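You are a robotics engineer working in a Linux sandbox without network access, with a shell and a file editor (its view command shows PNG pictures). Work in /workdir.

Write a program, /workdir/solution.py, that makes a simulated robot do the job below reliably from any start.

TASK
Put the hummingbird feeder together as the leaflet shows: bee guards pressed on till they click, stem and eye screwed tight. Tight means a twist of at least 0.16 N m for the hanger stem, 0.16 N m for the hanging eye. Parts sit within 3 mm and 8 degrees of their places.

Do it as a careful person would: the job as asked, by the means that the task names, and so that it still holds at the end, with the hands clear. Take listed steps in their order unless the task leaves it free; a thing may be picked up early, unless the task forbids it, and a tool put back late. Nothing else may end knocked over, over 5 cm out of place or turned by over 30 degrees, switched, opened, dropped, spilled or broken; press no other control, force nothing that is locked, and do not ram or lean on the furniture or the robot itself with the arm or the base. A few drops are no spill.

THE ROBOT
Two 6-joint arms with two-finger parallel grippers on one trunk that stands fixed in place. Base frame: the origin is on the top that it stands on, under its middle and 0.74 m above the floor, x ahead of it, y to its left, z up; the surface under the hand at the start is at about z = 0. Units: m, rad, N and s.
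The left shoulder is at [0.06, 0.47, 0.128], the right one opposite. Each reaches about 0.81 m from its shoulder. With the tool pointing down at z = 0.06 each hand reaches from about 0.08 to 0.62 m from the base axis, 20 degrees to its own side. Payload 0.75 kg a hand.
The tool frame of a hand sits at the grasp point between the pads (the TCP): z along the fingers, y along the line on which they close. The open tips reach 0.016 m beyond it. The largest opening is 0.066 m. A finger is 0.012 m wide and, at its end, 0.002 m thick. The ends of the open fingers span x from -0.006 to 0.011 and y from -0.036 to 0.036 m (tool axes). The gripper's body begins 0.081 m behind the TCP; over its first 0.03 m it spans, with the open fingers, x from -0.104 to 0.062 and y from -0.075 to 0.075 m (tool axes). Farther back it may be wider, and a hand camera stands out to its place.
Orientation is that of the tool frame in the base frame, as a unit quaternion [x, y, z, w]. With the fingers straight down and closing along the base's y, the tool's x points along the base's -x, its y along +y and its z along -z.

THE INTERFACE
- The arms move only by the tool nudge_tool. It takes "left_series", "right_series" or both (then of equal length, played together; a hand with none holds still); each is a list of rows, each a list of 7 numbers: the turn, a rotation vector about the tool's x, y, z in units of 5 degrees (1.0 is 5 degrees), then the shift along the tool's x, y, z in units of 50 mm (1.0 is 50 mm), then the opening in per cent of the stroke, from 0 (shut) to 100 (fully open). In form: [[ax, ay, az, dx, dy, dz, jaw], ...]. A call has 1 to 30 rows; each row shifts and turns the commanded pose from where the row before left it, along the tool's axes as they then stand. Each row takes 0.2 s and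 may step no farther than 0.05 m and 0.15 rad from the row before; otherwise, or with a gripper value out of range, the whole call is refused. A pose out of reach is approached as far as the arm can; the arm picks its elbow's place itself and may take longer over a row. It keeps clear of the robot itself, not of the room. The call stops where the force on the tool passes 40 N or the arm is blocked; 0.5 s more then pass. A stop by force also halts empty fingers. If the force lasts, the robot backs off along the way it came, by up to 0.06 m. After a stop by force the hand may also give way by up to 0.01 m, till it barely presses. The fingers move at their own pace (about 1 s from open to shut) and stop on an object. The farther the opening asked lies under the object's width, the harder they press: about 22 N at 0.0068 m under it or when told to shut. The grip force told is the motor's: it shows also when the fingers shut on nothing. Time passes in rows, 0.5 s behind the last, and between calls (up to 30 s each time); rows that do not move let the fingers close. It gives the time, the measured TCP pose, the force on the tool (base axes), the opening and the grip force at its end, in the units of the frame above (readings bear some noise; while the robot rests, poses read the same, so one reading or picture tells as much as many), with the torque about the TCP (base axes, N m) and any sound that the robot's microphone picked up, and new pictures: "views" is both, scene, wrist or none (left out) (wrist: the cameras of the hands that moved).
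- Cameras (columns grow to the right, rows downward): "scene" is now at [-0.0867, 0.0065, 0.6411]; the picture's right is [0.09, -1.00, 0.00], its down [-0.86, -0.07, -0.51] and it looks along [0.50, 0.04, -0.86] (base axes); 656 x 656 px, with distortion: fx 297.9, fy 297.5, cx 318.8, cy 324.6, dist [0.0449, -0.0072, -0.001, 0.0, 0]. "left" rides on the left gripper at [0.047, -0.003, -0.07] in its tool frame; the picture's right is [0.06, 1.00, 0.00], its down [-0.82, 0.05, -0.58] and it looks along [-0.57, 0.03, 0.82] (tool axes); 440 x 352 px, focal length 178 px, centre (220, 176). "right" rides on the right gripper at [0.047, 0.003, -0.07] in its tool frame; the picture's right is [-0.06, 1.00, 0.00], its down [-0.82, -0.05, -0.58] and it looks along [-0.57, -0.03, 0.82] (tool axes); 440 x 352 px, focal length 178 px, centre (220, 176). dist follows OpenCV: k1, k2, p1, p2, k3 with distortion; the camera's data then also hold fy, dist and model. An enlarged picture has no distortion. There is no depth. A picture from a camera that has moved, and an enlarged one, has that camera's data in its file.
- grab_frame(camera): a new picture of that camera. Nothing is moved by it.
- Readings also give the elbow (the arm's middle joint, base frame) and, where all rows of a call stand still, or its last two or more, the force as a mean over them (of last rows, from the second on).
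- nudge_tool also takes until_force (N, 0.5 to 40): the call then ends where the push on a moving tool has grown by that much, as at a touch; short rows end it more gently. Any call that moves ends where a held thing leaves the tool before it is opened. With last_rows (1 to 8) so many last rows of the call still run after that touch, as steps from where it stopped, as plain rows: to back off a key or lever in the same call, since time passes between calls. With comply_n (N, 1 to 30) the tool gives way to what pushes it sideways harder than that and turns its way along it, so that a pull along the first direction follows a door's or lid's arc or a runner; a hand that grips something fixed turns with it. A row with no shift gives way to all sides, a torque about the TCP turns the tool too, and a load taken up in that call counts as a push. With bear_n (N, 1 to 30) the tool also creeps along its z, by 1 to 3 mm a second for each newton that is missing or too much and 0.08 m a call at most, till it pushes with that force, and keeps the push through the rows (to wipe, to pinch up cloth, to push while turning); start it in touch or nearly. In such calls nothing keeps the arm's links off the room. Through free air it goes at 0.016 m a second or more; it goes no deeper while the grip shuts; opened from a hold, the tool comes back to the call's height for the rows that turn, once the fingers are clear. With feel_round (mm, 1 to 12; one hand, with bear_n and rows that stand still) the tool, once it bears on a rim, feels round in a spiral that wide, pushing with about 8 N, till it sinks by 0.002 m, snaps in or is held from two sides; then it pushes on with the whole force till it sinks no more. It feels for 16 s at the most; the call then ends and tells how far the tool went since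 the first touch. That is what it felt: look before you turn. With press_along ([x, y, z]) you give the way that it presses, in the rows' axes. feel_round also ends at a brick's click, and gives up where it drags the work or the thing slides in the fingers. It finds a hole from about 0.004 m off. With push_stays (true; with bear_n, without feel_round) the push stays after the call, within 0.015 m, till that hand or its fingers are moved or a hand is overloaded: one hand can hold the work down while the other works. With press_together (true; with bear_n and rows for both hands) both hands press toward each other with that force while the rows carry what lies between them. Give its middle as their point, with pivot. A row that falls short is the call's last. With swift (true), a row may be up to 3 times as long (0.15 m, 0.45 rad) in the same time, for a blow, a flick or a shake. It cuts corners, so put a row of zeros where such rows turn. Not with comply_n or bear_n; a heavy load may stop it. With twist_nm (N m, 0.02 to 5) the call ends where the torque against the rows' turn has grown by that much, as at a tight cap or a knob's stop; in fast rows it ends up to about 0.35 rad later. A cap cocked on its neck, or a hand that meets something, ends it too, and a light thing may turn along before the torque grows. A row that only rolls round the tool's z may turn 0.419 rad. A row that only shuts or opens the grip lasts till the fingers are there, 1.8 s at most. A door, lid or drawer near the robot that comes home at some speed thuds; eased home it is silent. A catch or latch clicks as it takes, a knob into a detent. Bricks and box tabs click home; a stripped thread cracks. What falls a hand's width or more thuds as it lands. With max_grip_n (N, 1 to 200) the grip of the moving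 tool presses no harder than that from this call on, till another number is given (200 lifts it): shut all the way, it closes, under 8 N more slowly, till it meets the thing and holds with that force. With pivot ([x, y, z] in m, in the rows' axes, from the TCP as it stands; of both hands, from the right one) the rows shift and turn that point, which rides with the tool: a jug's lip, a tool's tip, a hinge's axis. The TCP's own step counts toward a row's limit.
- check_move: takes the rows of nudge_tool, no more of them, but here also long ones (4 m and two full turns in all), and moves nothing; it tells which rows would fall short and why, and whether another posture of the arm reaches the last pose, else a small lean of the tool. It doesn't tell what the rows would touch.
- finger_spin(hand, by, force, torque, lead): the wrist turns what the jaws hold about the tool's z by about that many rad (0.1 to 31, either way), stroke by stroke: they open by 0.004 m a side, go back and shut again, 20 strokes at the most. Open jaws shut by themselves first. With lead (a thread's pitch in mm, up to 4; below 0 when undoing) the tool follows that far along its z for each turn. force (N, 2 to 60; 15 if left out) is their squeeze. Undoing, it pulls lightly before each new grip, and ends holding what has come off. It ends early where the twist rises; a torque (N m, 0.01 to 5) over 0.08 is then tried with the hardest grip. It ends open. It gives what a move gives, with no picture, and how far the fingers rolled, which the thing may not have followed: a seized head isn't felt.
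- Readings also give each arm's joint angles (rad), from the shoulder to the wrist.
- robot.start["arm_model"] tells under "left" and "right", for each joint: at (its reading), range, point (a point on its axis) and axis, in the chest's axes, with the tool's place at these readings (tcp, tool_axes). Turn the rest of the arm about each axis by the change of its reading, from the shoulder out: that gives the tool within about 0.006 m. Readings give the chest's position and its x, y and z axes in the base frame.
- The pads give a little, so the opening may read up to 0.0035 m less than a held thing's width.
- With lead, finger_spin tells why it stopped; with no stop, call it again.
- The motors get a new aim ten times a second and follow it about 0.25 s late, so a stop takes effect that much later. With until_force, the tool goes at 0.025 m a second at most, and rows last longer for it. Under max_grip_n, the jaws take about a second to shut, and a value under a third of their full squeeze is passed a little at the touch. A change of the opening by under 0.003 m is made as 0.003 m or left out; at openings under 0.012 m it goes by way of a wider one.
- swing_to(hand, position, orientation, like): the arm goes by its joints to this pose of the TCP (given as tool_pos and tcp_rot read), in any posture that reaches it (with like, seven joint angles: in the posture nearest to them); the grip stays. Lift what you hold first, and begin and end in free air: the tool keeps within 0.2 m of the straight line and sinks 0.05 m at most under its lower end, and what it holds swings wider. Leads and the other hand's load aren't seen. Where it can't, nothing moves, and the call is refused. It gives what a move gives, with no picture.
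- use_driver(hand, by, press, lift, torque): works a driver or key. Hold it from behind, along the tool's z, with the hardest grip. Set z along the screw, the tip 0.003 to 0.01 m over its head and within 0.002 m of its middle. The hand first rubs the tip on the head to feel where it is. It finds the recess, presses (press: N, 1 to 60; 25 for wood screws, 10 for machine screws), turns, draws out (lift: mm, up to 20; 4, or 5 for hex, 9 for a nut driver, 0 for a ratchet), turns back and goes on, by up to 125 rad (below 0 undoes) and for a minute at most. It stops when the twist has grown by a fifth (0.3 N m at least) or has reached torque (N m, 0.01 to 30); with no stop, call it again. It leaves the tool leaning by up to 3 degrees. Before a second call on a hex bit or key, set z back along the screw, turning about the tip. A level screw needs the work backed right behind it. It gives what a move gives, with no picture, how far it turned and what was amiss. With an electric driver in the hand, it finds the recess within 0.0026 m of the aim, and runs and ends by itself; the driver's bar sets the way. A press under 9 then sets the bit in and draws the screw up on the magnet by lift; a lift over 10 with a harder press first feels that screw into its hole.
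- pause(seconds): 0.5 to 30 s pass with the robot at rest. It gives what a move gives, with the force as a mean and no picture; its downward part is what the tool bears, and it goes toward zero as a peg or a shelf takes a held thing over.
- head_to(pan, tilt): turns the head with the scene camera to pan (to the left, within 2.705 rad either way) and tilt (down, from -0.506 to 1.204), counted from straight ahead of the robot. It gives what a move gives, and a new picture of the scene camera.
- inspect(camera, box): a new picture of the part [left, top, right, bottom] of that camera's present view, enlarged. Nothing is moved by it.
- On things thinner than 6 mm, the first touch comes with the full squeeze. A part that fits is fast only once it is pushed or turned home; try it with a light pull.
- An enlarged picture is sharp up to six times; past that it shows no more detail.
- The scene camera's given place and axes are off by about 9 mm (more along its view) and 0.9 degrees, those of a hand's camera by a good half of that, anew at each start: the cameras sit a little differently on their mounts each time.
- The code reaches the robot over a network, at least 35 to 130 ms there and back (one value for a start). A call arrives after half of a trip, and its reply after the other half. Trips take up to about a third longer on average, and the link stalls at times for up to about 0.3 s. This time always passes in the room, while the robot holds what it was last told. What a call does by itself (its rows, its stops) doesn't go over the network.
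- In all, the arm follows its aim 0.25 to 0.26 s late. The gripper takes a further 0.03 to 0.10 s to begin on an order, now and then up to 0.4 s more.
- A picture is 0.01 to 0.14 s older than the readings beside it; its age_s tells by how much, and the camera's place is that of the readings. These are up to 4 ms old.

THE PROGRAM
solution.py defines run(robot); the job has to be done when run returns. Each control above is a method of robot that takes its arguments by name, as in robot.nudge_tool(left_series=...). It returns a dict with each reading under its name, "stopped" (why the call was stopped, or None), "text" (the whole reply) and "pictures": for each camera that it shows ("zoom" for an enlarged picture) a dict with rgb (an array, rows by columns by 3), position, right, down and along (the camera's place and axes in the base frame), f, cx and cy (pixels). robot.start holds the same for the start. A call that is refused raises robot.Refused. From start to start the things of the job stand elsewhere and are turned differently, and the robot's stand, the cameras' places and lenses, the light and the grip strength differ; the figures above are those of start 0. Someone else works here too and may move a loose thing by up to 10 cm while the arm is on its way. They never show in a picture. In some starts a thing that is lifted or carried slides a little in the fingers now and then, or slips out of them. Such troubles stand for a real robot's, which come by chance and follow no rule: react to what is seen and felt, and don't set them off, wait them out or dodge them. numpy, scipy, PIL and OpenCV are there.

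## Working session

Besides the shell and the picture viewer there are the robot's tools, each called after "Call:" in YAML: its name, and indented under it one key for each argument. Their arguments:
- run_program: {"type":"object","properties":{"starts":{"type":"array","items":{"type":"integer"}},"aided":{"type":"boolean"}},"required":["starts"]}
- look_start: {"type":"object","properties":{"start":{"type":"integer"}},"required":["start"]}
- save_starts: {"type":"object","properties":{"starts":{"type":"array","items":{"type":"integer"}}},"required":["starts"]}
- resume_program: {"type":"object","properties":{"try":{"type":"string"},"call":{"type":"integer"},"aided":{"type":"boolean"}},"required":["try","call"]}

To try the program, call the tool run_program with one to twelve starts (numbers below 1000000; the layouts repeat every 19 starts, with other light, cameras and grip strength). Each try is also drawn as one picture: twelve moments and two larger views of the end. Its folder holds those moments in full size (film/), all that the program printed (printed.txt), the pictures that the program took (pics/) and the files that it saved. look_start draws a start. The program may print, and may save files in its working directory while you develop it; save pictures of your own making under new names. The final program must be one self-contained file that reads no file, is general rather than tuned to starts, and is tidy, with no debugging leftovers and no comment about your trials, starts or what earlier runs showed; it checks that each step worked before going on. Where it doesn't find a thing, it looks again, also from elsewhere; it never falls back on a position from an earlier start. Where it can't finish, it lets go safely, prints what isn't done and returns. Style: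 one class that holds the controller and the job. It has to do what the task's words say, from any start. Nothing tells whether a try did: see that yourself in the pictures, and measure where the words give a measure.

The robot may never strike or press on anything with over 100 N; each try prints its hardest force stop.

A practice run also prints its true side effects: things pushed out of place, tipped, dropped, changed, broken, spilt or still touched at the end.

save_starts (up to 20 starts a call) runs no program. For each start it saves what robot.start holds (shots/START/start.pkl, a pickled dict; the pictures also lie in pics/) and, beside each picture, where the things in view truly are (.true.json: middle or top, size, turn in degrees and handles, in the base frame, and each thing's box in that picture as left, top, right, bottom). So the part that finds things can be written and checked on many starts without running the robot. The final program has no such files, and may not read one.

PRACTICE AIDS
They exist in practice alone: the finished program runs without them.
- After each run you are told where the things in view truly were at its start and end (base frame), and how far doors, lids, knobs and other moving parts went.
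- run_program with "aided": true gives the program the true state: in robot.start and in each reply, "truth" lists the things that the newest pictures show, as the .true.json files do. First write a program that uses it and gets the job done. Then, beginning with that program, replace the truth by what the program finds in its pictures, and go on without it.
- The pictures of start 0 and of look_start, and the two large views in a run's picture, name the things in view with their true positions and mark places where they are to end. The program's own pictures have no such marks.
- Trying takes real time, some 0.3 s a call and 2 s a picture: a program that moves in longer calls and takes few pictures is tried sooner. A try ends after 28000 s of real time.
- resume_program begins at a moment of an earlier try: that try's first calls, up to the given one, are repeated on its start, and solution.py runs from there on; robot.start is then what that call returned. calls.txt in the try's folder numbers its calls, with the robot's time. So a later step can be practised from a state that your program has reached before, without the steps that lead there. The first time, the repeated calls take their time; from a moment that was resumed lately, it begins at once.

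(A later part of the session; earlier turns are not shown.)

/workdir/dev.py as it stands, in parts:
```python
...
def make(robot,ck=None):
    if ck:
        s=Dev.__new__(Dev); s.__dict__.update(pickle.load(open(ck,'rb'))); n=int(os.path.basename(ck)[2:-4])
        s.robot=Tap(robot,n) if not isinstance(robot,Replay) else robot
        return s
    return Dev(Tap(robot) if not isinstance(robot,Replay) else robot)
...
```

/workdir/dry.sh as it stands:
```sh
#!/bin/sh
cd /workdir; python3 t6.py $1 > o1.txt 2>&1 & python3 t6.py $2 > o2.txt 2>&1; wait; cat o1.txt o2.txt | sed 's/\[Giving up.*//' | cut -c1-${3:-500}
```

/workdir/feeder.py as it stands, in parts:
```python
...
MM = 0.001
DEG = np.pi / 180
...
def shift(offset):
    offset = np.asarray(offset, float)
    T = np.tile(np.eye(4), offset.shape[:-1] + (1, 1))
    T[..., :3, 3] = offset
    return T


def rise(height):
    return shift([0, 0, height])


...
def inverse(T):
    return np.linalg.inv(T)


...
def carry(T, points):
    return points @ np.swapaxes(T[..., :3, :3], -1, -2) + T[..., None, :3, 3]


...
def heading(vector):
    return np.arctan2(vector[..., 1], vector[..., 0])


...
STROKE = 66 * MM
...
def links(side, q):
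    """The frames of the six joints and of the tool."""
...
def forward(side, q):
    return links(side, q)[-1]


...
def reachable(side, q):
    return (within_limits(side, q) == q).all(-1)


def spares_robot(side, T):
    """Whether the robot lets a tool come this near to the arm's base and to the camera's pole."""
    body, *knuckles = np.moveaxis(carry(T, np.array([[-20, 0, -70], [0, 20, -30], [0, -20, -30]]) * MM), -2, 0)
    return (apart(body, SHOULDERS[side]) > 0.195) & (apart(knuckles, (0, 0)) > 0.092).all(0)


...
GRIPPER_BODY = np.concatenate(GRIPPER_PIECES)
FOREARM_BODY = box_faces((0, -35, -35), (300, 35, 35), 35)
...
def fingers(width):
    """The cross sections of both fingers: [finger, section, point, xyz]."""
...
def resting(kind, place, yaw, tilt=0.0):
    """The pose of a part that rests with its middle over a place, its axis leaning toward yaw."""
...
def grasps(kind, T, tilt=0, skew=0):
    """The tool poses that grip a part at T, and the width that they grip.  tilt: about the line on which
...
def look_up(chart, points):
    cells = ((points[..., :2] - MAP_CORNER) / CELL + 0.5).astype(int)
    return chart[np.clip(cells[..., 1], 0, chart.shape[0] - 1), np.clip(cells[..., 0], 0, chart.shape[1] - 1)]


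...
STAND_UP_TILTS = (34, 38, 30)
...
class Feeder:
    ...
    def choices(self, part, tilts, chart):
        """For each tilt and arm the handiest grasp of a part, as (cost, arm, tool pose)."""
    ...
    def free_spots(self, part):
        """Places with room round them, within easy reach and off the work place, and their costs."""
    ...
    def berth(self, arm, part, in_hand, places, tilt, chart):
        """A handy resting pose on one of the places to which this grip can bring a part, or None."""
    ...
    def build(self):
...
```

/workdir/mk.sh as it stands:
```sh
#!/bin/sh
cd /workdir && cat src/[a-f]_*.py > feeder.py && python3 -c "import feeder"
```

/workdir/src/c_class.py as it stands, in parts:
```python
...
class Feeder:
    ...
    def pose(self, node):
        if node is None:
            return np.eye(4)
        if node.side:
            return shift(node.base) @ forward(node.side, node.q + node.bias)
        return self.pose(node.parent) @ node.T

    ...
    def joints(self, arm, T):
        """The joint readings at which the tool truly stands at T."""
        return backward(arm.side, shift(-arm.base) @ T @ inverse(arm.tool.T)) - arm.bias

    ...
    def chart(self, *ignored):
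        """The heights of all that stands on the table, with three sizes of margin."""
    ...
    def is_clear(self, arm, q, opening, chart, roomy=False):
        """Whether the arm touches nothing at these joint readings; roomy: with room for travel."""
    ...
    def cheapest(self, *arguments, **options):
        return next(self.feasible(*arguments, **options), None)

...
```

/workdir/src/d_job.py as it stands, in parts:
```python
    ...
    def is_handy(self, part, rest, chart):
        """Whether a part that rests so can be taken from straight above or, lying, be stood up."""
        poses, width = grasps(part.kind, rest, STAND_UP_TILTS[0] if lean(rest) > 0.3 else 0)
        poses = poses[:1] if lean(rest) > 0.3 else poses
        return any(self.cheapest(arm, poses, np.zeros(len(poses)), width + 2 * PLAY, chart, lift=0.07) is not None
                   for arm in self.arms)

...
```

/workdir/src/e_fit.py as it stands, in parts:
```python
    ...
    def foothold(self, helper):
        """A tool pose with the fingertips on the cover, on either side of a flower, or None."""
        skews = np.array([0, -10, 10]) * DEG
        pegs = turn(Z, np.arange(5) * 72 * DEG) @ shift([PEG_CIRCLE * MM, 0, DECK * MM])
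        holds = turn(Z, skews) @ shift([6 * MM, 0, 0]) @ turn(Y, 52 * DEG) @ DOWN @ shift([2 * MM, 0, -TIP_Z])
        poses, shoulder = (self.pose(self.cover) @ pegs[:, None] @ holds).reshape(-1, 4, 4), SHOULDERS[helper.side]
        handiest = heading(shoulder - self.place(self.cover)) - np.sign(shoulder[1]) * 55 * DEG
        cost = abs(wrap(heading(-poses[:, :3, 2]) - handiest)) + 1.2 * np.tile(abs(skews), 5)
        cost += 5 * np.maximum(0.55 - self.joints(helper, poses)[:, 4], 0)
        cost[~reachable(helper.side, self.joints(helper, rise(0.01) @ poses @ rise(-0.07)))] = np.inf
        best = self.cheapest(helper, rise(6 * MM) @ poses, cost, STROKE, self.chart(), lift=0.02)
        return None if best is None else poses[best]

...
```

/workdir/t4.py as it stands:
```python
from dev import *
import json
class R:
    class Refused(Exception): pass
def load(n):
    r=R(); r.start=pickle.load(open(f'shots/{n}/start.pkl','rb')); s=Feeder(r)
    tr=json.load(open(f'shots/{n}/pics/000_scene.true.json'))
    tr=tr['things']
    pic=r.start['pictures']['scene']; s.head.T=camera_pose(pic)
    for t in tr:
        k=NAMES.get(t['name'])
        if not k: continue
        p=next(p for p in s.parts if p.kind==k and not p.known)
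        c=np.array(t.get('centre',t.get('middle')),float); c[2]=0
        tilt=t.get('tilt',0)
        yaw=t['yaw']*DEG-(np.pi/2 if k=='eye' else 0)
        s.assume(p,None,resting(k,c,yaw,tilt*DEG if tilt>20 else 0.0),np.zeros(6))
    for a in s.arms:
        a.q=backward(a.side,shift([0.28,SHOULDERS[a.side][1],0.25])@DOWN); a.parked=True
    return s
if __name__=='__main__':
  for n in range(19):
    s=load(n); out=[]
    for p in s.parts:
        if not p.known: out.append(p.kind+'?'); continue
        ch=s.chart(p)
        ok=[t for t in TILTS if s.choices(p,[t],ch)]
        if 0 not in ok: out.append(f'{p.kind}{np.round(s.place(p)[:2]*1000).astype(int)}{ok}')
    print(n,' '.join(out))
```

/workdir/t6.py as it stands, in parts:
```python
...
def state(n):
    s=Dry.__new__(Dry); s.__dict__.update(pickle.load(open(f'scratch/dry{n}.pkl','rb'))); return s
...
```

View /workdir/v/a.png

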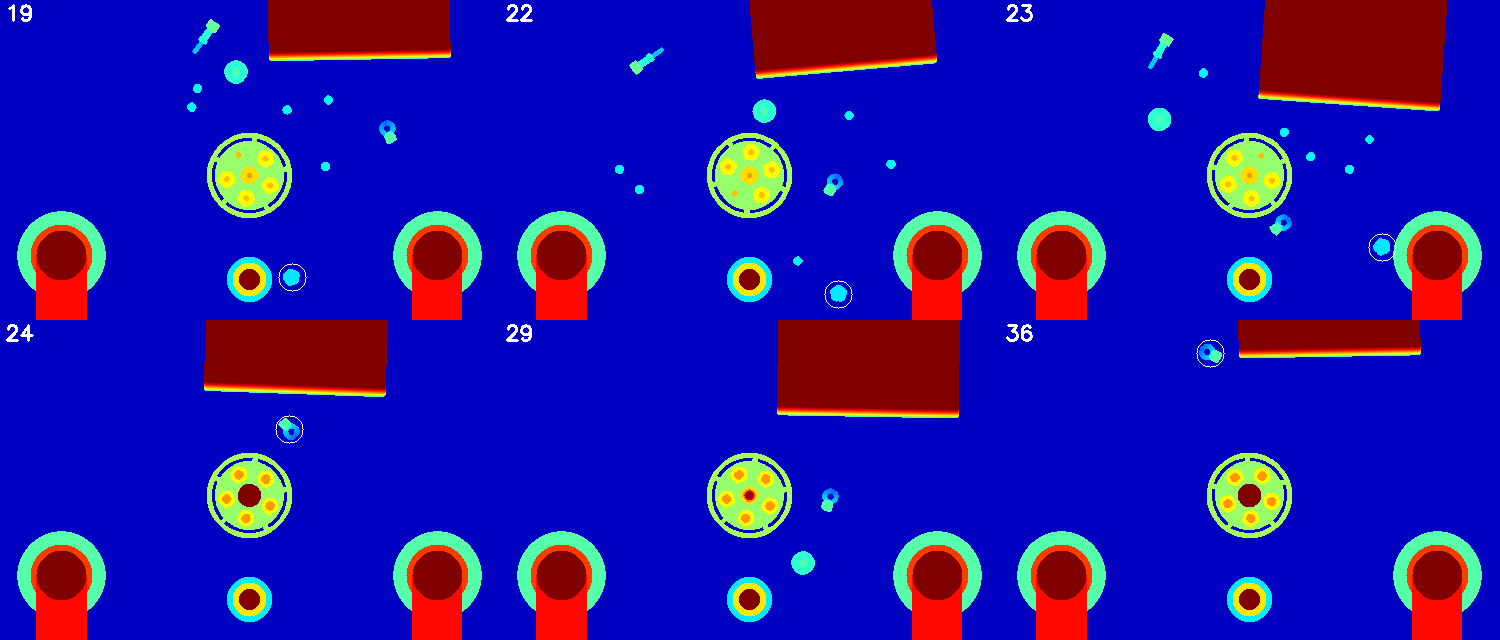

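```bash
cd /workdir && cat > t9.py <<'E'
from t6 import *
s=state(24); part=s.parts[-1]; chart=s.chart(part)
print('yaw',heading(s.pose(part)[:3,2])/DEG)
places=s.free_spots(part); print(len(places[0]))
for c,arm,g in s.choices(part,STAND_UP_TILTS,chart):
    ih=inverse(g)@s.pose(part)
    print(arm.side,round(c,1),'dir',g[:3,2],'axis in hand',ih[:3,2],s.berth(arm,part,ih,places,0.0,chart) is not None)
for t in (34,38,30):
    poses,w=grasps('eye',s.pose(part),t)
    for arm in s.arms:
        q=s.joints(arm,poses[0]); print(t,arm.side,q,reachable(arm.side,q),s.is_clear(arm,q,w+PLAY,chart),[bool(s.is_clear(arm,s.joints(arm,rise(h)@poses[0]),w+PLAY,chart)) for h in (0.02,0.04,0.07)])
s=state(29); arm,T,chart=s.last_travel; print(arm.side,arm.q,s.pose(arm.tool)[:3,3],T[:3,3],s.joints(arm,T))
for up in (0,0.005,0.015,0.03,0.06):
    q=s.joints(arm,rise(up)@T)
    frames = shift(arm.base) @ np.array(links(arm.side, q + arm.bias))
    cl=[(carry(Tt,pts)[:,2]-look_up(h,carry(Tt,pts))).min()*1000 for Tt,pts,h in ((frames[-1],fingers(STROKE).reshape(-1,3),chart.roomy),(frames[-1],GRIPPER_BODY,chart.wide),(frames[2],FOREARM_BODY,chart.wide))]
    print(up,reachable(arm.side,q),spares_robot(arm.side,forward(arm.side,q)),np.round(cl))
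E
python3 t9.py
```

```text
yaw -140.00000000000003
332
right 4.9 dir [ 0.43  0.36 -0.83] axis in hand [-0.94  0.   -0.34] False
right 13.5 dir [ 0.35  0.43 -0.83] axis in hand [-0.92 -0.19 -0.33] False
right 21.9 dir [ 0.49  0.27 -0.83] axis in hand [-0.92  0.19 -0.33] False
right 24.4 dir [ 0.54  0.3  -0.79] axis in hand [-0.9   0.19 -0.4 ] False
right 28.3 dir [ 0.44  0.24 -0.87] axis in hand [-0.95  0.19 -0.27] False
right 30.6 dir [ 0.26  0.49 -0.83] axis in hand [-0.88 -0.36 -0.3 ] False
right 33.1 dir [ 0.29  0.54 -0.79] axis in hand [-0.86 -0.36 -0.36] False
right 37.0 dir [ 0.23  0.44 -0.87] axis in hand [-0.9  -0.36 -0.24] False
right 39.4 dir [ 0.53  0.17 -0.83] axis in hand [-0.88  0.36 -0.3 ] False
right 42.0 dir [ 0.59  0.19 -0.79] axis in hand [-0.86  0.36 -0.36] False
right 45.7 dir [ 0.48  0.15 -0.87] axis in hand [-0.9   0.36 -0.24] False
34 left [-1.18  1.3   0.2   0.58  1.81  1.35] False False [False, False, False]
34 right [ 0.82  0.39  1.92 -0.28  0.26 -2.77] True True [True, True, True]
38 left [-1.2   1.31  0.2   0.65  1.82  1.35] False False [False, False, False]
38 right [ 0.83  0.38  1.97 -0.55  0.15 -2.5 ] False False [False, True, True]
30 left [-1.17  1.29  0.2   0.51  1.79  1.36] False False [False, False, False]
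30 right [ 0.82  0.4   1.86 -0.17  0.37 -2.88] True True [False, False, False]
right [ 0.   -0.46  1.94  0.    1.66  0.  ] [ 0.28 -0.47  0.25] [ 0.34 -0.1   0.1 ] [0.57 0.45 1.65 0.96 1.28 1.12]
0 True True [ 37. -57. 144.]
0.005 True True [ 42. -52. 150.]
0.015 True True [ 52. -42. 171.]
0.03 True True [ 67. -27. 187.]
0.06 True True [ 97.   3. 229.]
```

```bash
cd /workdir && python3 - <<'E'
p='src/e_fit.py'; s=open(p).read()
s=s.replace('''        cost[~reachable(helper.side, self.joints(helper, rise(0.01) @ poses @ rise(-0.07)))] = np.inf
        best = self.cheapest(helper, rise(6 * MM) @ poses, cost, STROKE, self.chart(), lift=0.02)
''','''        chart, starts = self.chart(), self.joints(helper, rise(0.01) @ poses @ rise(-0.07))
        cost[~self.is_clear(helper, starts, STROKE, chart, roomy=True)] = np.inf
        best = self.cheapest(helper, rise(6 * MM) @ poses, cost, STROKE, chart, lift=0.02)
''')
open(p,'w').write(s)
E
./mk.sh; cat > t9.py <<'E'
from t6 import *
s=state(24); part=s.parts[-1]; chart=s.chart(part)
spots,sc=s.free_spots(part)
c,arm,g=s.choices(part,STAND_UP_TILTS,chart)[0]; ih=inverse(g)@s.pose(part)
rests = resting(part.kind, np.zeros(3), np.arange(0, 360, 20) * DEG, 0.0)
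rests = (shift(spots)[:, None] @ rests).reshape(-1, 4, 4); poses = rests @ inverse(ih)
q=s.joints(arm,poses); ok=reachable(arm.side,q); print(ok.sum(),(poses[:,2,2]>-0.2).sum())
q=q[ok]; frames = shift(arm.base) @ np.array(links(arm.side, q + arm.bias))
cl=np.array([(carry(Tt,pts)[...,2]-look_up(h,carry(Tt,pts))).min(-1)*1000 for Tt,pts,h in ((frames[-1],fingers(STROKE).reshape(-1,3),chart.tight),(frames[-1],GRIPPER_BODY,chart.wide),(frames[2],FOREARM_BODY,chart.wide))])
print(cl.max(1),(cl>0).sum(1),poses[0])
E
python3 t9.py
```

```text
1513 0
[25.81 -4.44 93.74] [1368    0 1273] [[ 0.    1.    0.    0.3 ]
 [ 0.34  0.   -0.94 -0.49]
 [-0.94  0.   -0.34  0.04]
 [ 0.    0.    0.    1.  ]]
```

```bash
cd /workdir && sed -i 's/STAND_UP_TILTS\[0\] if lean(rest)/max(STAND_UP_TILTS) if lean(rest)/' src/d_job.py && ./mk.sh && ./dry.sh 24,29,0,1,2,3,4,5,6,7,8 9,10,11,12,13,14,15,16,17,18 300
cat > solution.py <<'E'
import sys; sys.path.insert(0,'/workdir')
from dev import *
def run(robot): make(robot).build()
E
```

```text
24 15s flowerl flowerl guardr guardr guardr eyer_ dishl guardr steml rolls1.1 eyer_ eyel rolls5.5
29 14s guardl steml_ eyer_ dishl flowerr steml rolls1.2 moatr eyer rolls5.5
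0 15s dishl flowerr flowerr steml rolls1.1 moatl eyer_ eyer rolls5.5
1 15s flowerl guardl moatr eyer_ dishl steml_ steml rolls1.1 eyer rolls5.5
2 12s flowerl guardl guardr dishl flowerr steml rolls1.2 eyel rolls5.5
3 14s flowerl guardl guardl dishl flowerr guardr steml_ steml rolls1.1 moatl eyer rolls5.5
4 12s guardr guardr moatl dishl flowerl steml rolls0.6 eyer rolls5.5
5 17s flowerr flowerr guardr guardr guardl eyel_ dishl guardr steml rolls1.1 eyel rolls5.5
6 14s flowerl flowerl flowerr dishl guardl steml_ steml rolls1.1 eyel rolls5.5
7 15s flowerr flowerr guardl guardl dishl steml_ steml rolls1.2 moatl eyer rolls5.5
8 14s moatl dishl stemr rolls1.2 eyel_ eyel rolls5.5
9 11s flowerl !limit['put_down', 'put_down', 'glide', 'drive'][-0.65  0.55  1.51 -0.06  1.28  2.9 ] dishl steml rolls1.1 moatr eyel rolls5.5
10 13s guardr stemr_ eyer_ dishl flowerr stemr rolls1.1 moatr eyer_ eyer rolls5.5
11 12s flowerl guardl dishr guardr steml_ steml rolls1.1 eyer_ eyer rolls5.5
12 12s guardr dishr flowerr flowerl stemr rolls1.1 eyer rolls5.5
13 14s flowerr flowerr guardr dishl guardr guardr steml_ [Setback: there is no free way @stem] steml_ steml rolls1.1 eyel rolls5.5
14 14s flowerr moatr dishl flowerr guardr guardr steml_ steml rolls1.1 eyel_ eyel rolls5.5
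15 16s flowerl flowerl guardr dishl steml_ steml !limit['put_down', 'put_down', 'glide', 'drive'][-1.24  0.57  1.78  0.3   1.81 -2.9 ] rolls1.1 moatr eyel rolls5.5
16 15s flowerl stemr dishl flowerl guardr rolls1.1 moatl eyer_ eyer rolls5.5
17 14s flowerl guardr guardr dishr flowerr guardl steml rolls1.1 eyel rolls5.5
18 15s flowerr guardr guardr dishl stemr rolls1.1 eyer_ eyer rolls5.5
```

Call:
run_program:
  starts: [0,1,3,4,5,10,12,18]
  aided: true

```text
start 0: the program ran to its end; ended at 695 s after 495 calls; force stops 0; side effects: feeder guard1 is still touched; picture: runs/024_start0/film.png
truly, at the start (base frame, m): feeder dish middle [0.252, 0.021, 0.032], turned -129.0 degrees; feeder cover middle [0.306, 0.296, 0.014], turned -171.0 degrees; feeder flower middle [0.46, -0.256, 0.008], turned 16.0 degrees; feeder flower middle [0.5, -0.053, 0.008], turned -91.0 degrees; feeder flower middle [0.062, -0.091, 0.008], turned -105.0 degrees; feeder flower middle [0.368, -0.228, 0.008], turned 55.0 degrees; feeder flower middle [0.434, 0.032, 0.008], turned -47.0 degrees; ant moat middle [0.579, 0.007, 0.012], turned -152.0 degrees; bee guard middle [0.411, -0.177, 0.008], turned -137.0 degrees; bee guard middle [0.477, 0.13, 0.008], turned -136.0 degrees; bee guard middle [0.431, 0.144, 0.008], turned 34.0 degrees; bee guard middle [0.282, -0.19, 0.008], turned -135.0 degrees; bee guard middle [0.424, -0.094, 0.008], turned 68.0 degrees; hanger stem middle [0.604, 0.112, 0.01], turned 145.0 degrees; hanging eye middle [0.37, -0.347, 0.008], turned 109.0 degrees; hummingbird feeder leaflet middle [0.652, -0.274, 0.133], turned -89.0 degrees
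truly, at the end (base frame, m): feeder dish middle [0.262, -0.009, 0.032], turned -127.0 degrees; feeder cover middle [0.261, -0.009, 0.044], turned 110.0 degrees; feeder flower middle [0.205, 0.007, 0.042], turned 40.0 degrees; feeder flower middle [0.296, -0.054, 0.042], turned 109.0 degrees; feeder flower middle [0.315, 0.011, 0.042], turned 37.0 degrees; feeder flower middle [0.228, -0.057, 0.042], turned 109.0 degrees; feeder flower middle [0.258, 0.049, 0.042], turned 110.0 degrees; ant moat middle [0.579, 0.007, 0.012], turned -152.0 degrees; bee guard middle [0.228, -0.057, 0.057], turned 79.0 degrees; bee guard middle [0.395, 0.121, 0.028], turned 141.0 degrees; bee guard middle [0.258, 0.049, 0.057], turned -110.0 degrees; bee guard middle [0.205, 0.007, 0.057], turned 165.0 degrees; bee guard middle [0.296, -0.055, 0.057], turned 59.0 degrees; hanging eye middle [0.37, -0.347, 0.008], turned 109.0 degrees; hummingbird feeder leaflet middle [0.652, -0.274, 0.133], turned -89.0 degrees
Setback: the guard doesn't go on
Setback: no guard can be gripped
Setback: there is no free way
Setback: there is no place for the guard
Setback: there is no place for the guard
Setback: there is no place for the guard
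Setback: there is no place for the guard
Giving up: too many setbacks
Setback: there is no place for the guard
Setback: there is no place for the guard
Setback: there is no place for the guard
Not done: guard, stem, moat, eye

start 1: the program ran to its end; ended at 1147 s after 750 calls; force stops 0; side effects: none; picture: runs/024_start1/film.png
truly, at the start (base frame, m): feeder dish middle [0.484, 0.037, 0.032], turned -90.0 degrees; feeder cover middle [0.356, 0.422, 0.014], turned 1.0 degrees; feeder flower middle [0.282, -0.17, 0.008], turned -166.0 degrees; feeder flower middle [0.427, -0.309, 0.008], turned 108.0 degrees; feeder flower middle [0.283, 0.084, 0.008], turned -64.0 degrees; feeder flower middle [0.251, -0.324, 0.008], turned 144.0 degrees; feeder flower middle [0.491, -0.223, 0.008], turned -78.0 degrees; ant moat middle [0.338, -0.096, 0.012], turned 157.0 degrees; bee guard middle [0.406, -0.129, 0.008], turned -11.0 degrees; bee guard middle [0.268, -0.231, 0.008], turned 26.0 degrees; bee guard middle [0.23, 0.112, 0.008], turned -17.0 degrees; bee guard middle [0.478, -0.173, 0.008], turned -83.0 degrees; bee guard middle [0.343, -0.257, 0.008], turned -151.0 degrees; hanger stem middle [0.318, 0.213, 0.01], turned -101.0 degrees; hanging eye middle [0.324, -0.001, 0.008], turned 37.0 degrees; hummingbird feeder leaflet middle [0.704, -0.09, 0.133], turned -91.0 degrees
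truly, at the end (base frame, m): feeder cover middle [0.267, 0.003, 0.044], turned 16.0 degrees; feeder flower middle [0.283, -0.052, 0.042], turned -128.0 degrees; feeder flower middle [0.286, 0.058, 0.042], turned 164.0 degrees; feeder flower middle [0.221, 0.039, 0.042], turned -128.0 degrees; feeder flower middle [0.219, -0.029, 0.042], turned 161.0 degrees; feeder flower middle [0.324, 0.001, 0.042], turned 14.0 degrees; ant moat middle [0.357, -0.167, 0.012], turned 156.0 degrees; bee guard middle [0.219, -0.029, 0.057], turned -79.0 degrees; bee guard middle [0.221, 0.039, 0.057], turned -56.0 degrees; bee guard middle [0.33, 0.404, 0.008], turned -50.0 degrees; bee guard middle [0.287, 0.058, 0.057], turned -43.0 degrees; bee guard middle [0.283, -0.053, 0.057], turned -134.0 degrees; hanger stem middle [0.314, 0.213, 0.01], turned -178.0 degrees; hanging eye middle [0.182, -0.217, 0.008], turned 130.0 degrees
Setback: there is no free way
Setback: the guard isn't where it was seen
Setback: no guard can be gripped
Setback: there is no free way
Setback: there is no free way
Setback: no guard can be gripped
Setback: the fingers have missed the guard
Setback: no guard can be gripped
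Giving up: too many setbacks
Not done: guard, stem, moat, eye

start 3: the program ran to its end; ended at 1140 s after 761 calls; force stops 0; side effects: none; picture: runs/024_start3/film.png
truly, at the start (base frame, m): feeder dish middle [0.332, 0.174, 0.032], turned 123.0 degrees; feeder cover middle [0.447, 0.443, 0.014], turned -89.0 degrees; feeder flower middle [0.368, -0.161, 0.008], turned -20.0 degrees; feeder flower middle [0.469, -0.318, 0.008], turned 38.0 degrees; feeder flower middle [0.061, -0.246, 0.008], turned 102.0 degrees; feeder flower middle [0.208, -0.28, 0.008], turned -76.0 degrees; feeder flower middle [0.264, -0.06, 0.008], turned 2.0 degrees; ant moat middle [0.454, -0.01, 0.012], turned -33.0 degrees; bee guard middle [0.216, -0.031, 0.008], turned -165.0 degrees; bee guard middle [0.41, -0.249, 0.008], turned -168.0 degrees; bee guard middle [0.262, 0.018, 0.008], turned -74.0 degrees; bee guard middle [0.288, -0.354, 0.008], turned -94.0 degrees; bee guard middle [0.046, -0.121, 0.008], turned 98.0 degrees; hanger stem middle [0.55, 0.254, 0.01], turned -55.0 degrees; hanging eye middle [0.238, -0.21, 0.008], turned 59.0 degrees; hummingbird feeder leaflet middle [0.623, -0.234, 0.133], turned -85.0 degrees
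truly, at the end (base frame, m): feeder dish middle [0.282, 0.026, 0.032], turned -21.0 degrees; feeder cover middle [0.283, 0.025, 0.044], turned 74.0 degrees; feeder flower middle [0.247, 0.07, 0.041], turned -68.0 degrees; feeder flower middle [0.285, -0.033, 0.041], turned -69.0 degrees; feeder flower middle [0.315, 0.073, 0.041], turned 1.0 degrees; feeder flower middle [0.229, 0.005, 0.041], turned -69.0 degrees; feeder flower middle [0.338, 0.009, 0.041], turned 74.0 degrees; ant moat middle [0.283, 0.025, 0.118], turned -57.0 degrees; bee guard middle [0.228, 0.005, 0.057], turned -134.0 degrees; bee guard middle [0.315, 0.073, 0.057], turned 132.0 degrees; bee guard middle [0.247, 0.07, 0.057], turned -175.0 degrees; bee guard middle [0.285, -0.033, 0.057], turned -154.0 degrees; hanger stem middle [0.282, 0.026, 0.096], turned 44.0 degrees; hanging eye middle [0.282, 0.026, 0.155], turned -12.0 degrees; hummingbird feeder leaflet middle [0.623, -0.234, 0.133], turned -85.0 degrees
Setback: the feeder isn't where it was seen
Setback: the stem doesn't get tight
Setback: the moat isn't where it was seen
Setback: the moat isn't seen in the hand
Setback: this arm can't bring the eye to its place
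Setback: this arm can't bring the eye to its place
Setback: there is no free way
The feeder is put together.

start 4: the program ran to its end; ended at 901 s after 615 calls; force stops 0; side effects: none; picture: runs/024_start4/film.png
truly, at the start (base frame, m): feeder dish middle [0.342, 0.068, 0.032], turned -96.0 degrees; feeder cover middle [0.335, 0.406, 0.014], turned 160.0 degrees; feeder flower middle [0.192, 0.23, 0.008], turned 14.0 degrees; feeder flower middle [0.197, -0.169, 0.008], turned 5.0 degrees; feeder flower middle [0.053, 0.077, 0.008], turned -123.0 degrees; feeder flower middle [0.132, -0.256, 0.008], turned -159.0 degrees; feeder flower middle [0.37, -0.168, 0.008], turned 30.0 degrees; ant moat middle [0.166, 0.072, 0.012], turned -178.0 degrees; bee guard middle [0.516, 0.115, 0.008], turned -131.0 degrees; bee guard middle [0.307, -0.153, 0.008], turned -50.0 degrees; bee guard middle [0.239, -0.101, 0.008], turned -51.0 degrees; bee guard middle [0.287, -0.088, 0.008], turned 31.0 degrees; bee guard middle [0.368, -0.087, 0.008], turned 130.0 degrees; hanger stem middle [0.568, 0.226, 0.01], turned 150.0 degrees; hanging eye middle [0.122, -0.16, 0.008], turned 43.0 degrees; hummingbird feeder leaflet middle [0.538, -0.256, 0.133], turned -94.0 degrees
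truly, at the end (base frame, m): feeder cover middle [0.262, 0.001, 0.044], turned 74.0 degrees; feeder flower middle [0.318, -0.016, 0.041], turned -140.0 degrees; feeder flower middle [0.227, 0.046, 0.041], turned -140.0 degrees; feeder flower middle [0.264, -0.058, 0.041], turned 3.0 degrees; feeder flower middle [0.295, 0.048, 0.041], turned 4.0 degrees; feeder flower middle [0.208, -0.019, 0.041], turned -68.0 degrees; ant moat middle [0.262, 0.0, 0.118], turned 153.0 degrees; bee guard middle [0.318, -0.016, 0.057], turned -176.0 degrees; bee guard middle [0.208, -0.019, 0.057], turned -78.0 degrees; bee guard middle [0.295, 0.048, 0.057], turned 98.0 degrees; bee guard middle [0.227, 0.046, 0.057], turned -5.0 degrees; bee guard middle [0.264, -0.057, 0.057], turned 84.0 degrees; hanger stem middle [0.262, 0.001, 0.096], turned 35.0 degrees; hanging eye middle [0.262, 0.001, 0.155], turned -50.0 degrees; hummingbird feeder leaflet middle [0.538, -0.256, 0.133], turned -94.0 degrees
Setback: the dish isn't where it was seen
Setback: the stem doesn't get tight
Setback: the other hand can't hold the feeder
The feeder is put together.

start 5: the program ran to its end; ended at 1086 s after 710 calls; force stops 0; side effects: none; picture: runs/024_start5/film.png
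truly, at the start (base frame, m): feeder dish middle [0.388, 0.108, 0.032], turned 8.0 degrees; feeder cover middle [0.291, 0.463, 0.014], turned -64.0 degrees; feeder flower middle [0.209, -0.265, 0.008], turned 14.0 degrees; feeder flower middle [0.399, -0.173, 0.008], turned 119.0 degrees; feeder flower middle [0.069, -0.063, 0.008], turned 180.0 degrees; feeder flower middle [0.145, -0.227, 0.008], turned 83.0 degrees; feeder flower middle [0.147, 0.026, 0.008], turned -66.0 degrees; ant moat middle [0.338, 0.25, 0.012], turned -32.0 degrees; bee guard middle [0.086, -0.13, 0.008], turned 31.0 degrees; bee guard middle [0.319, -0.091, 0.008], turned -22.0 degrees; bee guard middle [0.269, 0.037, 0.008], turned -166.0 degrees; bee guard middle [0.239, 0.084, 0.008], turned 106.0 degrees; bee guard middle [0.322, -0.161, 0.008], turned -150.0 degrees; hanger stem middle [0.489, 0.343, 0.01], turned 68.0 degrees; hanging eye middle [0.289, -0.037, 0.008], turned -110.0 degrees; hummingbird feeder leaflet middle [0.616, -0.116, 0.133], turned -92.0 degrees
truly, at the end (base frame, m): feeder dish middle [0.289, 0.031, 0.032], turned -72.0 degrees; feeder cover middle [0.289, 0.031, 0.044], turned -115.0 degrees; feeder flower middle [0.297, 0.089, 0.041], turned -114.0 degrees; feeder flower middle [0.25, -0.011, 0.041], turned 101.0 degrees; feeder flower middle [0.237, 0.055, 0.041], turned 176.0 degrees; feeder flower middle [0.318, -0.02, 0.041], turned 103.0 degrees; feeder flower middle [0.347, 0.042, 0.041], turned 173.0 degrees; ant moat middle [0.29, 0.031, 0.118], turned -99.0 degrees; bee guard middle [0.317, -0.02, 0.057], turned 145.0 degrees; bee guard middle [0.25, -0.011, 0.057], turned 76.0 degrees; bee guard middle [0.297, 0.088, 0.057], turned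 35.0 degrees; bee guard middle [0.346, 0.042, 0.057], turned -14.0 degrees; bee guard middle [0.237, 0.056, 0.057], turned 131.0 degrees; hanger stem middle [0.289, 0.031, 0.096], turned -124.0 degrees; hanging eye middle [0.289, 0.031, 0.155], turned 133.0 degrees
Setback: the flower isn't where it was seen
Setback: the stem doesn't get tight
Setback: the feeder isn't where it was seen
Setback: there is no free way
Setback: the feeder isn't where it was seen
The feeder is put together.

start 10: the program ran to its end; ended at 806 s after 510 calls; force stops 0; side effects: none; picture: runs/024_start10/film.png
truly, at the start (base frame, m): feeder dish middle [0.232, 0.085, 0.032], turned 83.0 degrees; feeder cover middle [0.366, 0.328, 0.014], turned -4.0 degrees; feeder flower middle [0.319, -0.137, 0.008], turned -25.0 degrees; feeder flower middle [0.218, -0.351, 0.008], turned 50.0 degrees; feeder flower middle [0.085, -0.225, 0.008], turned 177.0 degrees; feeder flower middle [0.155, 0.21, 0.008], turned -2.0 degrees; feeder flower middle [0.295, -0.35, 0.008], turned 91.0 degrees; ant moat middle [0.091, -0.134, 0.012], turned -50.0 degrees; bee guard middle [0.284, -0.078, 0.008], turned -136.0 degrees; bee guard middle [0.29, -0.245, 0.008], turned -106.0 degrees; bee guard middle [0.441, 0.071, 0.008], turned -159.0 degrees; bee guard middle [0.166, -0.214, 0.008], turned -27.0 degrees; bee guard middle [0.253, -0.235, 0.008], turned -137.0 degrees; hanger stem middle [0.409, -0.036, 0.01], turned -19.0 degrees; hanging eye middle [0.187, -0.091, 0.008], turned 170.0 degrees; hummingbird feeder leaflet middle [0.559, -0.297, 0.133], turned -91.0 degrees
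truly, at the end (base frame, m): feeder cover middle [0.259, -0.005, 0.044], turned -93.0 degrees; feeder flower middle [0.304, -0.041, 0.042], turned 51.0 degrees; feeder flower middle [0.201, -0.002, 0.042], turned -19.0 degrees; feeder flower middle [0.307, 0.027, 0.042], turned -16.0 degrees; feeder flower middle [0.244, 0.05, 0.042], turned 15.0 degrees; feeder flower middle [0.238, -0.059, 0.042], turned 125.0 degrees; ant moat middle [0.091, -0.134, 0.012], turned -50.0 degrees; bee guard middle [0.368, -0.237, 0.008], turned -29.0 degrees; bee guard middle [0.29, -0.245, 0.008], turned -106.0 degrees; bee guard middle [0.475, 0.271, 0.008], turned 159.0 degrees; bee guard middle [0.166, -0.214, 0.008], turned -27.0 degrees; bee guard middle [0.253, -0.235, 0.008], turned -137.0 degrees; hanger stem middle [0.351, 0.166, 0.044], turned -112.0 degrees; hanging eye middle [0.367, -0.307, 0.008], turned -10.0 degrees; hummingbird feeder leaflet middle [0.559, -0.297, 0.133], turned -91.0 degrees
Setback: the eye has slipped out of the fingers
Setback: the fingers have missed the eye
Setback: stopped in row 1 (right hand): the held thing left the tool; the commanded pose is now the measured one
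Setback: the flower has slipped out of the fingers
Setback: the flower isn't where it was seen
Setback: the flower isn't where it was seen
Setback: no guard can be gripped
Setback: the guard isn't where it was seen
Setback: there is no free way
Setback: there is no free way
Setback: there is no free way
Setback: no guard can be gripped
Giving up: too many setbacks
Not done: guard, guard, guard, guard, guard, stem, moat, eye

start 12: the program ran to its end; ended at 921 s after 589 calls; force stops 0; side effects: none; picture: runs/024_start12/film.png
truly, at the start (base frame, m): feeder dish middle [0.372, 0.002, 0.032], turned -87.0 degrees; feeder cover middle [0.392, 0.373, 0.014], turned 134.0 degrees; feeder flower middle [0.186, -0.172, 0.008], turned 58.0 degrees; feeder flower middle [0.343, -0.305, 0.008], turned -41.0 degrees; feeder flower middle [0.167, -0.347, 0.008], turned 135.0 degrees; feeder flower middle [0.554, 0.107, 0.008], turned 37.0 degrees; feeder flower middle [0.416, -0.405, 0.008], turned 171.0 degrees; ant moat middle [0.362, 0.176, 0.012], turned 17.0 degrees; bee guard middle [0.342, -0.484, 0.008], turned 166.0 degrees; bee guard middle [0.262, -0.12, 0.008], turned 22.0 degrees; bee guard middle [0.295, 0.126, 0.008], turned -169.0 degrees; bee guard middle [0.363, -0.216, 0.008], turned -50.0 degrees; bee guard middle [0.418, -0.33, 0.008], turned 18.0 degrees; hanger stem middle [0.406, -0.135, 0.01], turned 35.0 degrees; hanging eye middle [0.449, -0.248, 0.008], turned -120.0 degrees; hummingbird feeder leaflet middle [0.651, -0.261, 0.133], turned -96.0 degrees
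truly, at the end (base frame, m): feeder cover middle [0.252, -0.026, 0.044], turned 49.0 degrees; feeder flower middle [0.239, 0.03, 0.041], turned -97.0 degrees; feeder flower middle [0.194, -0.022, 0.041], turned -96.0 degrees; feeder flower middle [0.296, -0.065, 0.041], turned -94.0 degrees; feeder flower middle [0.302, 0.003, 0.041], turned 122.0 degrees; feeder flower middle [0.229, -0.08, 0.041], turned -168.0 degrees; ant moat middle [0.252, -0.028, 0.118], turned -62.0 degrees; bee guard middle [0.296, -0.064, 0.057], turned -167.0 degrees; bee guard middle [0.194, -0.022, 0.057], turned -33.0 degrees; bee guard middle [0.302, 0.004, 0.057], turned 23.0 degrees; bee guard middle [0.239, 0.03, 0.057], turned -65.0 degrees; bee guard middle [0.23, -0.08, 0.057], turned -21.0 degrees; hanger stem middle [0.253, -0.027, 0.096], turned 124.0 degrees; hanging eye middle [0.253, -0.027, 0.155], turned 168.0 degrees
Setback: the stem has slipped out of the fingers
Setback: the stem doesn't get tight
The feeder is put together.

start 18: the program ran to its end; ended at 1010 s after 710 calls; force stops 0; side effects: none; picture: runs/024_start18/film.png
truly, at the start (base frame, m): feeder dish middle [0.242, 0.106, 0.032], turned -176.0 degrees; feeder cover middle [0.41, 0.404, 0.014], turned 31.0 degrees; feeder flower middle [0.329, -0.121, 0.008], turned -5.0 degrees; feeder flower middle [0.242, -0.091, 0.008], turned -105.0 degrees; feeder flower middle [0.292, -0.285, 0.008], turned -56.0 degrees; feeder flower middle [0.376, 0.103, 0.008], turned 99.0 degrees; feeder flower middle [0.455, 0.062, 0.008], turned 104.0 degrees; ant moat middle [0.493, 0.161, 0.012], turned 40.0 degrees; bee guard middle [0.086, -0.002, 0.008], turned 14.0 degrees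; bee guard middle [0.333, -0.059, 0.008], turned 163.0 degrees; bee guard middle [0.46, -0.207, 0.008], turned -94.0 degrees; bee guard middle [0.228, -0.263, 0.008], turned 65.0 degrees; bee guard middle [0.417, -0.017, 0.008], turned 62.0 degrees; hanger stem middle [0.484, -0.046, 0.01], turned -137.0 degrees; hanging eye middle [0.383, -0.222, 0.008], turned -65.0 degrees; hummingbird feeder leaflet middle [0.683, -0.204, 0.133], turned -94.0 degrees
truly, at the end (base frame, m): feeder cover middle [0.221, 0.014, 0.044], turned -156.0 degrees; feeder flower middle [0.163, 0.009, 0.041], turned -157.0 degrees; feeder flower middle [0.197, 0.067, 0.041], turned 131.0 degrees; feeder flower middle [0.264, 0.053, 0.041], turned 130.0 degrees; feeder flower middle [0.271, -0.015, 0.041], turned -155.0 degrees; feeder flower middle [0.209, -0.042, 0.041], turned 134.0 degrees; ant moat middle [0.222, 0.015, 0.118], turned -6.0 degrees; bee guard middle [0.209, -0.043, 0.057], turned 50.0 degrees; bee guard middle [0.264, 0.053, 0.057], turned -10.0 degrees; bee guard middle [0.198, 0.067, 0.057], turned 78.0 degrees; bee guard middle [0.271, -0.015, 0.057], turned 172.0 degrees; bee guard middle [0.163, 0.008, 0.057], turned -134.0 degrees; hanger stem middle [0.221, 0.014, 0.096], turned 113.0 degrees; hanging eye middle [0.221, 0.014, 0.155], turned 162.0 degrees
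Setback: the stem doesn't get tight
Setback: the stem doesn't get tight
Setback: the stem doesn't get tight
The feeder is put together.
```

```bash
cd /workdir && cat > lg.sh <<'E'
#!/bin/sh
# lg.sh RUN from to [all]
awk -v a=$2 -v b=$3 '{n=substr($1,2)+0} /^\[/{on=(n>=a&&n<=b)} on' runs/$1/dev.txt | if [ -z "$4" ]; then grep -v '  go \|  obs\|CHECK\|seek\|^chest\|^head\|joints allow\|  tint'; else cat; fi | cut -c1-${W:-200}
E
chmod +x lg.sh; for r in runs/024_*; do echo $r; grep RAISED $r/dev.txt | cut -c1-120; done
```

```text
runs/024_start0
[321 433s] fit RAISED RuntimeError("the guard doesn't go on") 
[475 655s] fetch RAISED RuntimeError('no guard can be gripped') 
[488 678s] put_down RAISED RuntimeError('there is no free way') 
runs/024_start1
[2 2s] survey RAISED RuntimeError('there is no free way') 
[217 333s] pick RAISED RuntimeError("the guard isn't where it was seen") 
[417 595s] fetch RAISED RuntimeError('no guard can be gripped') 
[481 687s] put_down RAISED RuntimeError('there is no free way') 
[563 826s] put_down RAISED RuntimeError('there is no free way') 
[649 969s] fetch RAISED RuntimeError('no guard can be gripped') 
[663 995s] pick RAISED RuntimeError('the fingers have missed the guard') 
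[747 1141s] fetch RAISED RuntimeError('no guard can be gripped') 
runs/024_start10
[69 136s] pick RAISED RuntimeError('the eye has slipped out of the fingers') 
[80 154s] pick RAISED RuntimeError('the fingers have missed the eye') 
[93 173s] pick RAISED RuntimeError('stopped in row 1 (right hand): the held thing left the tool; the commanded pose is n
[154 265s] pick RAISED RuntimeError('the flower has slipped out of the fingers') 
[219 353s] pick RAISED RuntimeError("the flower isn't where it was seen") 
[235 368s] pick RAISED RuntimeError("the flower isn't where it was seen") 
[382 579s] fetch RAISED RuntimeError('no guard can be gripped') 
[390 597s] pick RAISED RuntimeError("the guard isn't where it was seen") 
[411 630s] pick RAISED RuntimeError('there is no free way') 
[413 637s] survey RAISED RuntimeError('there is no free way') 
[415 640s] survey RAISED RuntimeError('there is no free way') 
[507 799s] fetch RAISED RuntimeError('no guard can be gripped') 
runs/024_start12
[301 462s] pick RAISED RuntimeError('the stem has slipped out of the fingers') 
[424 646s] screw_tight RAISED RuntimeError("the stem doesn't get tight") 
runs/024_start18
[391 564s] screw_tight RAISED RuntimeError("the stem doesn't get tight") 
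[463 646s] screw_tight RAISED RuntimeError("the stem doesn't get tight") 
[538 742s] screw_tight RAISED RuntimeError("the stem doesn't get tight") 
runs/024_start3
[284 420s] fit RAISED RuntimeError("the feeder isn't where it was seen") 
[517 743s] screw_tight RAISED RuntimeError("the stem doesn't get tight") 
[556 807s] pick RAISED RuntimeError("the moat isn't where it was seen") 
[590 858s] fit RAISED RuntimeError("the moat isn't seen in the hand") 
[641 944s] fit RAISED RuntimeError("this arm can't bring the eye to its place") 
[660 972s] fit RAISED RuntimeError("this arm can't bring the eye to its place") 
[691 1021s] screw_tight RAISED RuntimeError('there is no free way') 
runs/024_start4
[73 130s] pick RAISED RuntimeError("the dish isn't where it was seen") 
[447 616s] screw_tight RAISED RuntimeError("the stem doesn't get tight") 
[474 669s] steady RAISED RuntimeError("the other hand can't hold the feeder") 
runs/024_start5
[55 104s] pick RAISED RuntimeError("the flower isn't where it was seen") 
[474 710s] screw_tight RAISED RuntimeError("the stem doesn't get tight") 
[540 804s] fit RAISED RuntimeError("the feeder isn't where it was seen") 
[633 958s] screw_tight RAISED RuntimeError('there is no free way') 
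[698 1067s] screw_tight RAISED RuntimeError("the feeder isn't where it was seen") 
```

```bash
cd /workdir && ./lg.sh 024_start0 305 400
```

```text
[320 431s] enter guard10 False off [ 1.02  1.16 10.42] entry 10.1 calls 18
[321 433s] fit RAISED RuntimeError("the guard doesn't go on") 
[321 433s] FREE HANDS
[321 433s] withdraw right
[322 434s] put_down right guard10 [ 375 -150    0]/0
[328 443s] withdraw right
[329 445s] survey
[331 450s] take_stock
[332 450s] track 9.0 ('cover', [0.262, -0.01, 0.044], 110.0, 0)
[333 450s] advance
[333 450s] fetch guard
[333 450s] pick right guard10 [ 376 -146   20]/180
[338 460s]   grip guard10 w 14.8 N 21.9
[340 462s] fetch -> right w [48.4, 14.8]
[340 462s] fit right guard10
[346 469s] enter guard10 True off [0.44 0.32 5.42] entry 10.1 calls 3
[348 472s]   EXTRA {'heard': 'snap'}
[351 474s] advance
[351 474s] fetch guard
[351 474s] pick right guard11 [ 282 -178   19]/180
[356 481s]   grip guard11 w 15.1 N 22.2
[358 483s] fetch -> right w [48.4, 15.1]
[358 483s] fit right guard11
[363 490s] enter guard11 True off [ 2.32 -0.69  6.46] entry 10.1 calls 2
[365 492s]   EXTRA {'heard': 'snap'}
[368 495s] advance
[368 495s] fetch guard
[368 495s] pick left guard8 [432 154  19]/180
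[374 508s]   grip guard8 w 14.8 N 22.1
[376 510s] fetch -> left w [14.8, 31.3]
[376 510s] fit left guard8
[387 525s] enter guard8 True off [ 1.46 -1.38  4.55] entry 10.1 calls 8
[389 528s]   EXTRA {'heard': 'snap'}
[392 531s] advance
[392 531s] fetch guard
[392 531s] relay guard7
[392 531s] pick left guard7 [477 139  18]/180
[397 540s]   grip guard7 w 14.8 N 22.1
[399 542s] put_down left guard7 [426 108   8]/90
```

```bash
cd /workdir && W=230 ./lg.sh 024_start18 330 400
```

```text
[333 508s]   grip stem12 w 25.2 N 31.1
[335 510s]   EXTRA {'stopped in row 4 (right hand)': 'the torque grew by the amount asked; the commanded pose is now the measured one'}
[337 512s] roll -2.51 -> -1.70 True T -0.04 F [0.6, -0.3, 0.3] [0.6, 0.8, 1.3] w 0.0252 off [-1.34 -2.57 -0.37] None
[338 512s] track 26.4 ('cover', [0.247, -0.011, 0.044], -46.0, 0) ('stem', [0.247, -0.011, 0.096], -96.0, 0)
[339 513s] steady left right
[344 523s] steady -> [-1.05 -0.95] w [65.9, 39.3]
[345 523s] track 0.0 ('cover', [0.247, -0.011, 0.044], -46.0, 0) ('stem', [0.247, -0.011, 0.096], -96.0, 0)
[347 525s]   grip stem12 w 25.2 N 31.2
[348 526s] roll -0.93 -> -0.89 False T 0.11 F [-0.2, 0.4, 12.7] [0.5, 0.6, -0.2] w 0.0252 off [ 0.84  0.86 -0.04] None
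[350 527s] track 3.5 ('cover', [0.247, -0.011, 0.044], -46.0, 0) ('stem', [0.247, -0.011, 0.096], -99.0, 0)
[352 529s]   grip stem12 w 25.2 N 30.9
[353 530s] roll -0.95 -> -0.92 False T 0.09 F [-0.7, -0.4, 12.0] [-0.9, -1.5, 0.5] w 0.0252 off [0.74 0.74 0.04] None
[355 531s] track 4.1 ('cover', [0.246, -0.011, 0.044], -46.0, 0) ('stem', [0.246, -0.011, 0.096], -101.0, 0)
[357 533s]   grip stem12 w 24.1 N 30.6
[358 534s] roll -0.85 -> -0.80 False T 0.02 F [0.1, -0.7, 12.1] [-0.1, -1.3, -0.2] w 0.0237 off [2.04 0.54 0.28] None
[360 535s] track 0.7 ('cover', [0.247, -0.011, 0.044], -46.0, 0) ('stem', [0.247, -0.011, 0.096], -96.0, 0)
[363 538s]   grip stem12 w 23.7 N 30.8
[364 539s] roll -0.81 -> -0.77 False T 0.06 F [0.5, 0.3, 10.5] [0.0, -0.9, 4.4] w 0.0235 off [ 0.91  0.82 -0.  ] None
[366 540s] track 0.8 ('cover', [0.246, -0.012, 0.044], -46.0, 1) ('stem', [0.246, -0.011, 0.096], -93.0, 0)
[368 542s]   grip stem12 w 24.4 N 30.8
[369 543s] roll -1.01 -> -0.97 False T 0.01 F [0.3, 0.4, 12.3] [-0.5, -1.5, 2.2] w 0.0239 off [1.3  0.9  0.04] None
[371 544s] track 0.3 ('cover', [0.246, -0.011, 0.044], -47.0, 1) ('stem', [0.246, -0.011, 0.096], -89.0, 0)
[374 547s]   grip stem12 w 23.9 N 31.0
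[375 548s] roll -0.97 -> -0.93 False T 0.02 F [-0.1, -0.2, 11.0] [0.3, -1.5, 3.5] w 0.0237 off [0.88 1.03 0.06] None
[377 549s] track 0.1 ('cover', [0.246, -0.011, 0.044], -47.0, 1) ('stem', [0.246, -0.011, 0.096], -85.0, 0)
[380 552s]   grip stem12 w 23.5 N 30.8
[381 553s] roll -0.93 -> -0.89 False T 0.06 F [-0.3, 0.8, 11.9] [0.6, 1.7, -0.4] w 0.0235 off [0.7  0.59 0.09] None
[383 554s] track 1.4 ('cover', [0.244, -0.012, 0.044], -48.0, 1) ('stem', [0.245, -0.011, 0.096], -86.0, 0)
[386 557s]   grip stem12 w 23.5 N 31.2
[387 558s] roll -0.91 -> -0.86 False T 0.06 F [-0.7, 0.4, 12.6] [2.0, 2.4, -1.0] w 0.0235 off [ 1.56  1.18 -0.09] None
[388 559s] withdraw left
[390 561s] track 1.2 ('cover', [0.244, -0.012, 0.044], -48.0, 0) ('stem', [0.244, -0.012, 0.096], -86.0, 0)
[390 561s] withdraw right
[391 564s] screw_tight RAISED RuntimeError("the stem doesn't get tight") 
[391 564s] FREE HANDS
[392 565s] withdraw left
[394 568s] withdraw right
[395 569s] survey
[398 579s] take_stock
[399 579s] track 1.2 ('cover', [0.244, -0.012, 0.044], -48.0, 0) ('stem', [0.244, -0.012, 0.096], -86.0, 0)
[400 579s] advance
[400 579s] screw_tight stem12
```

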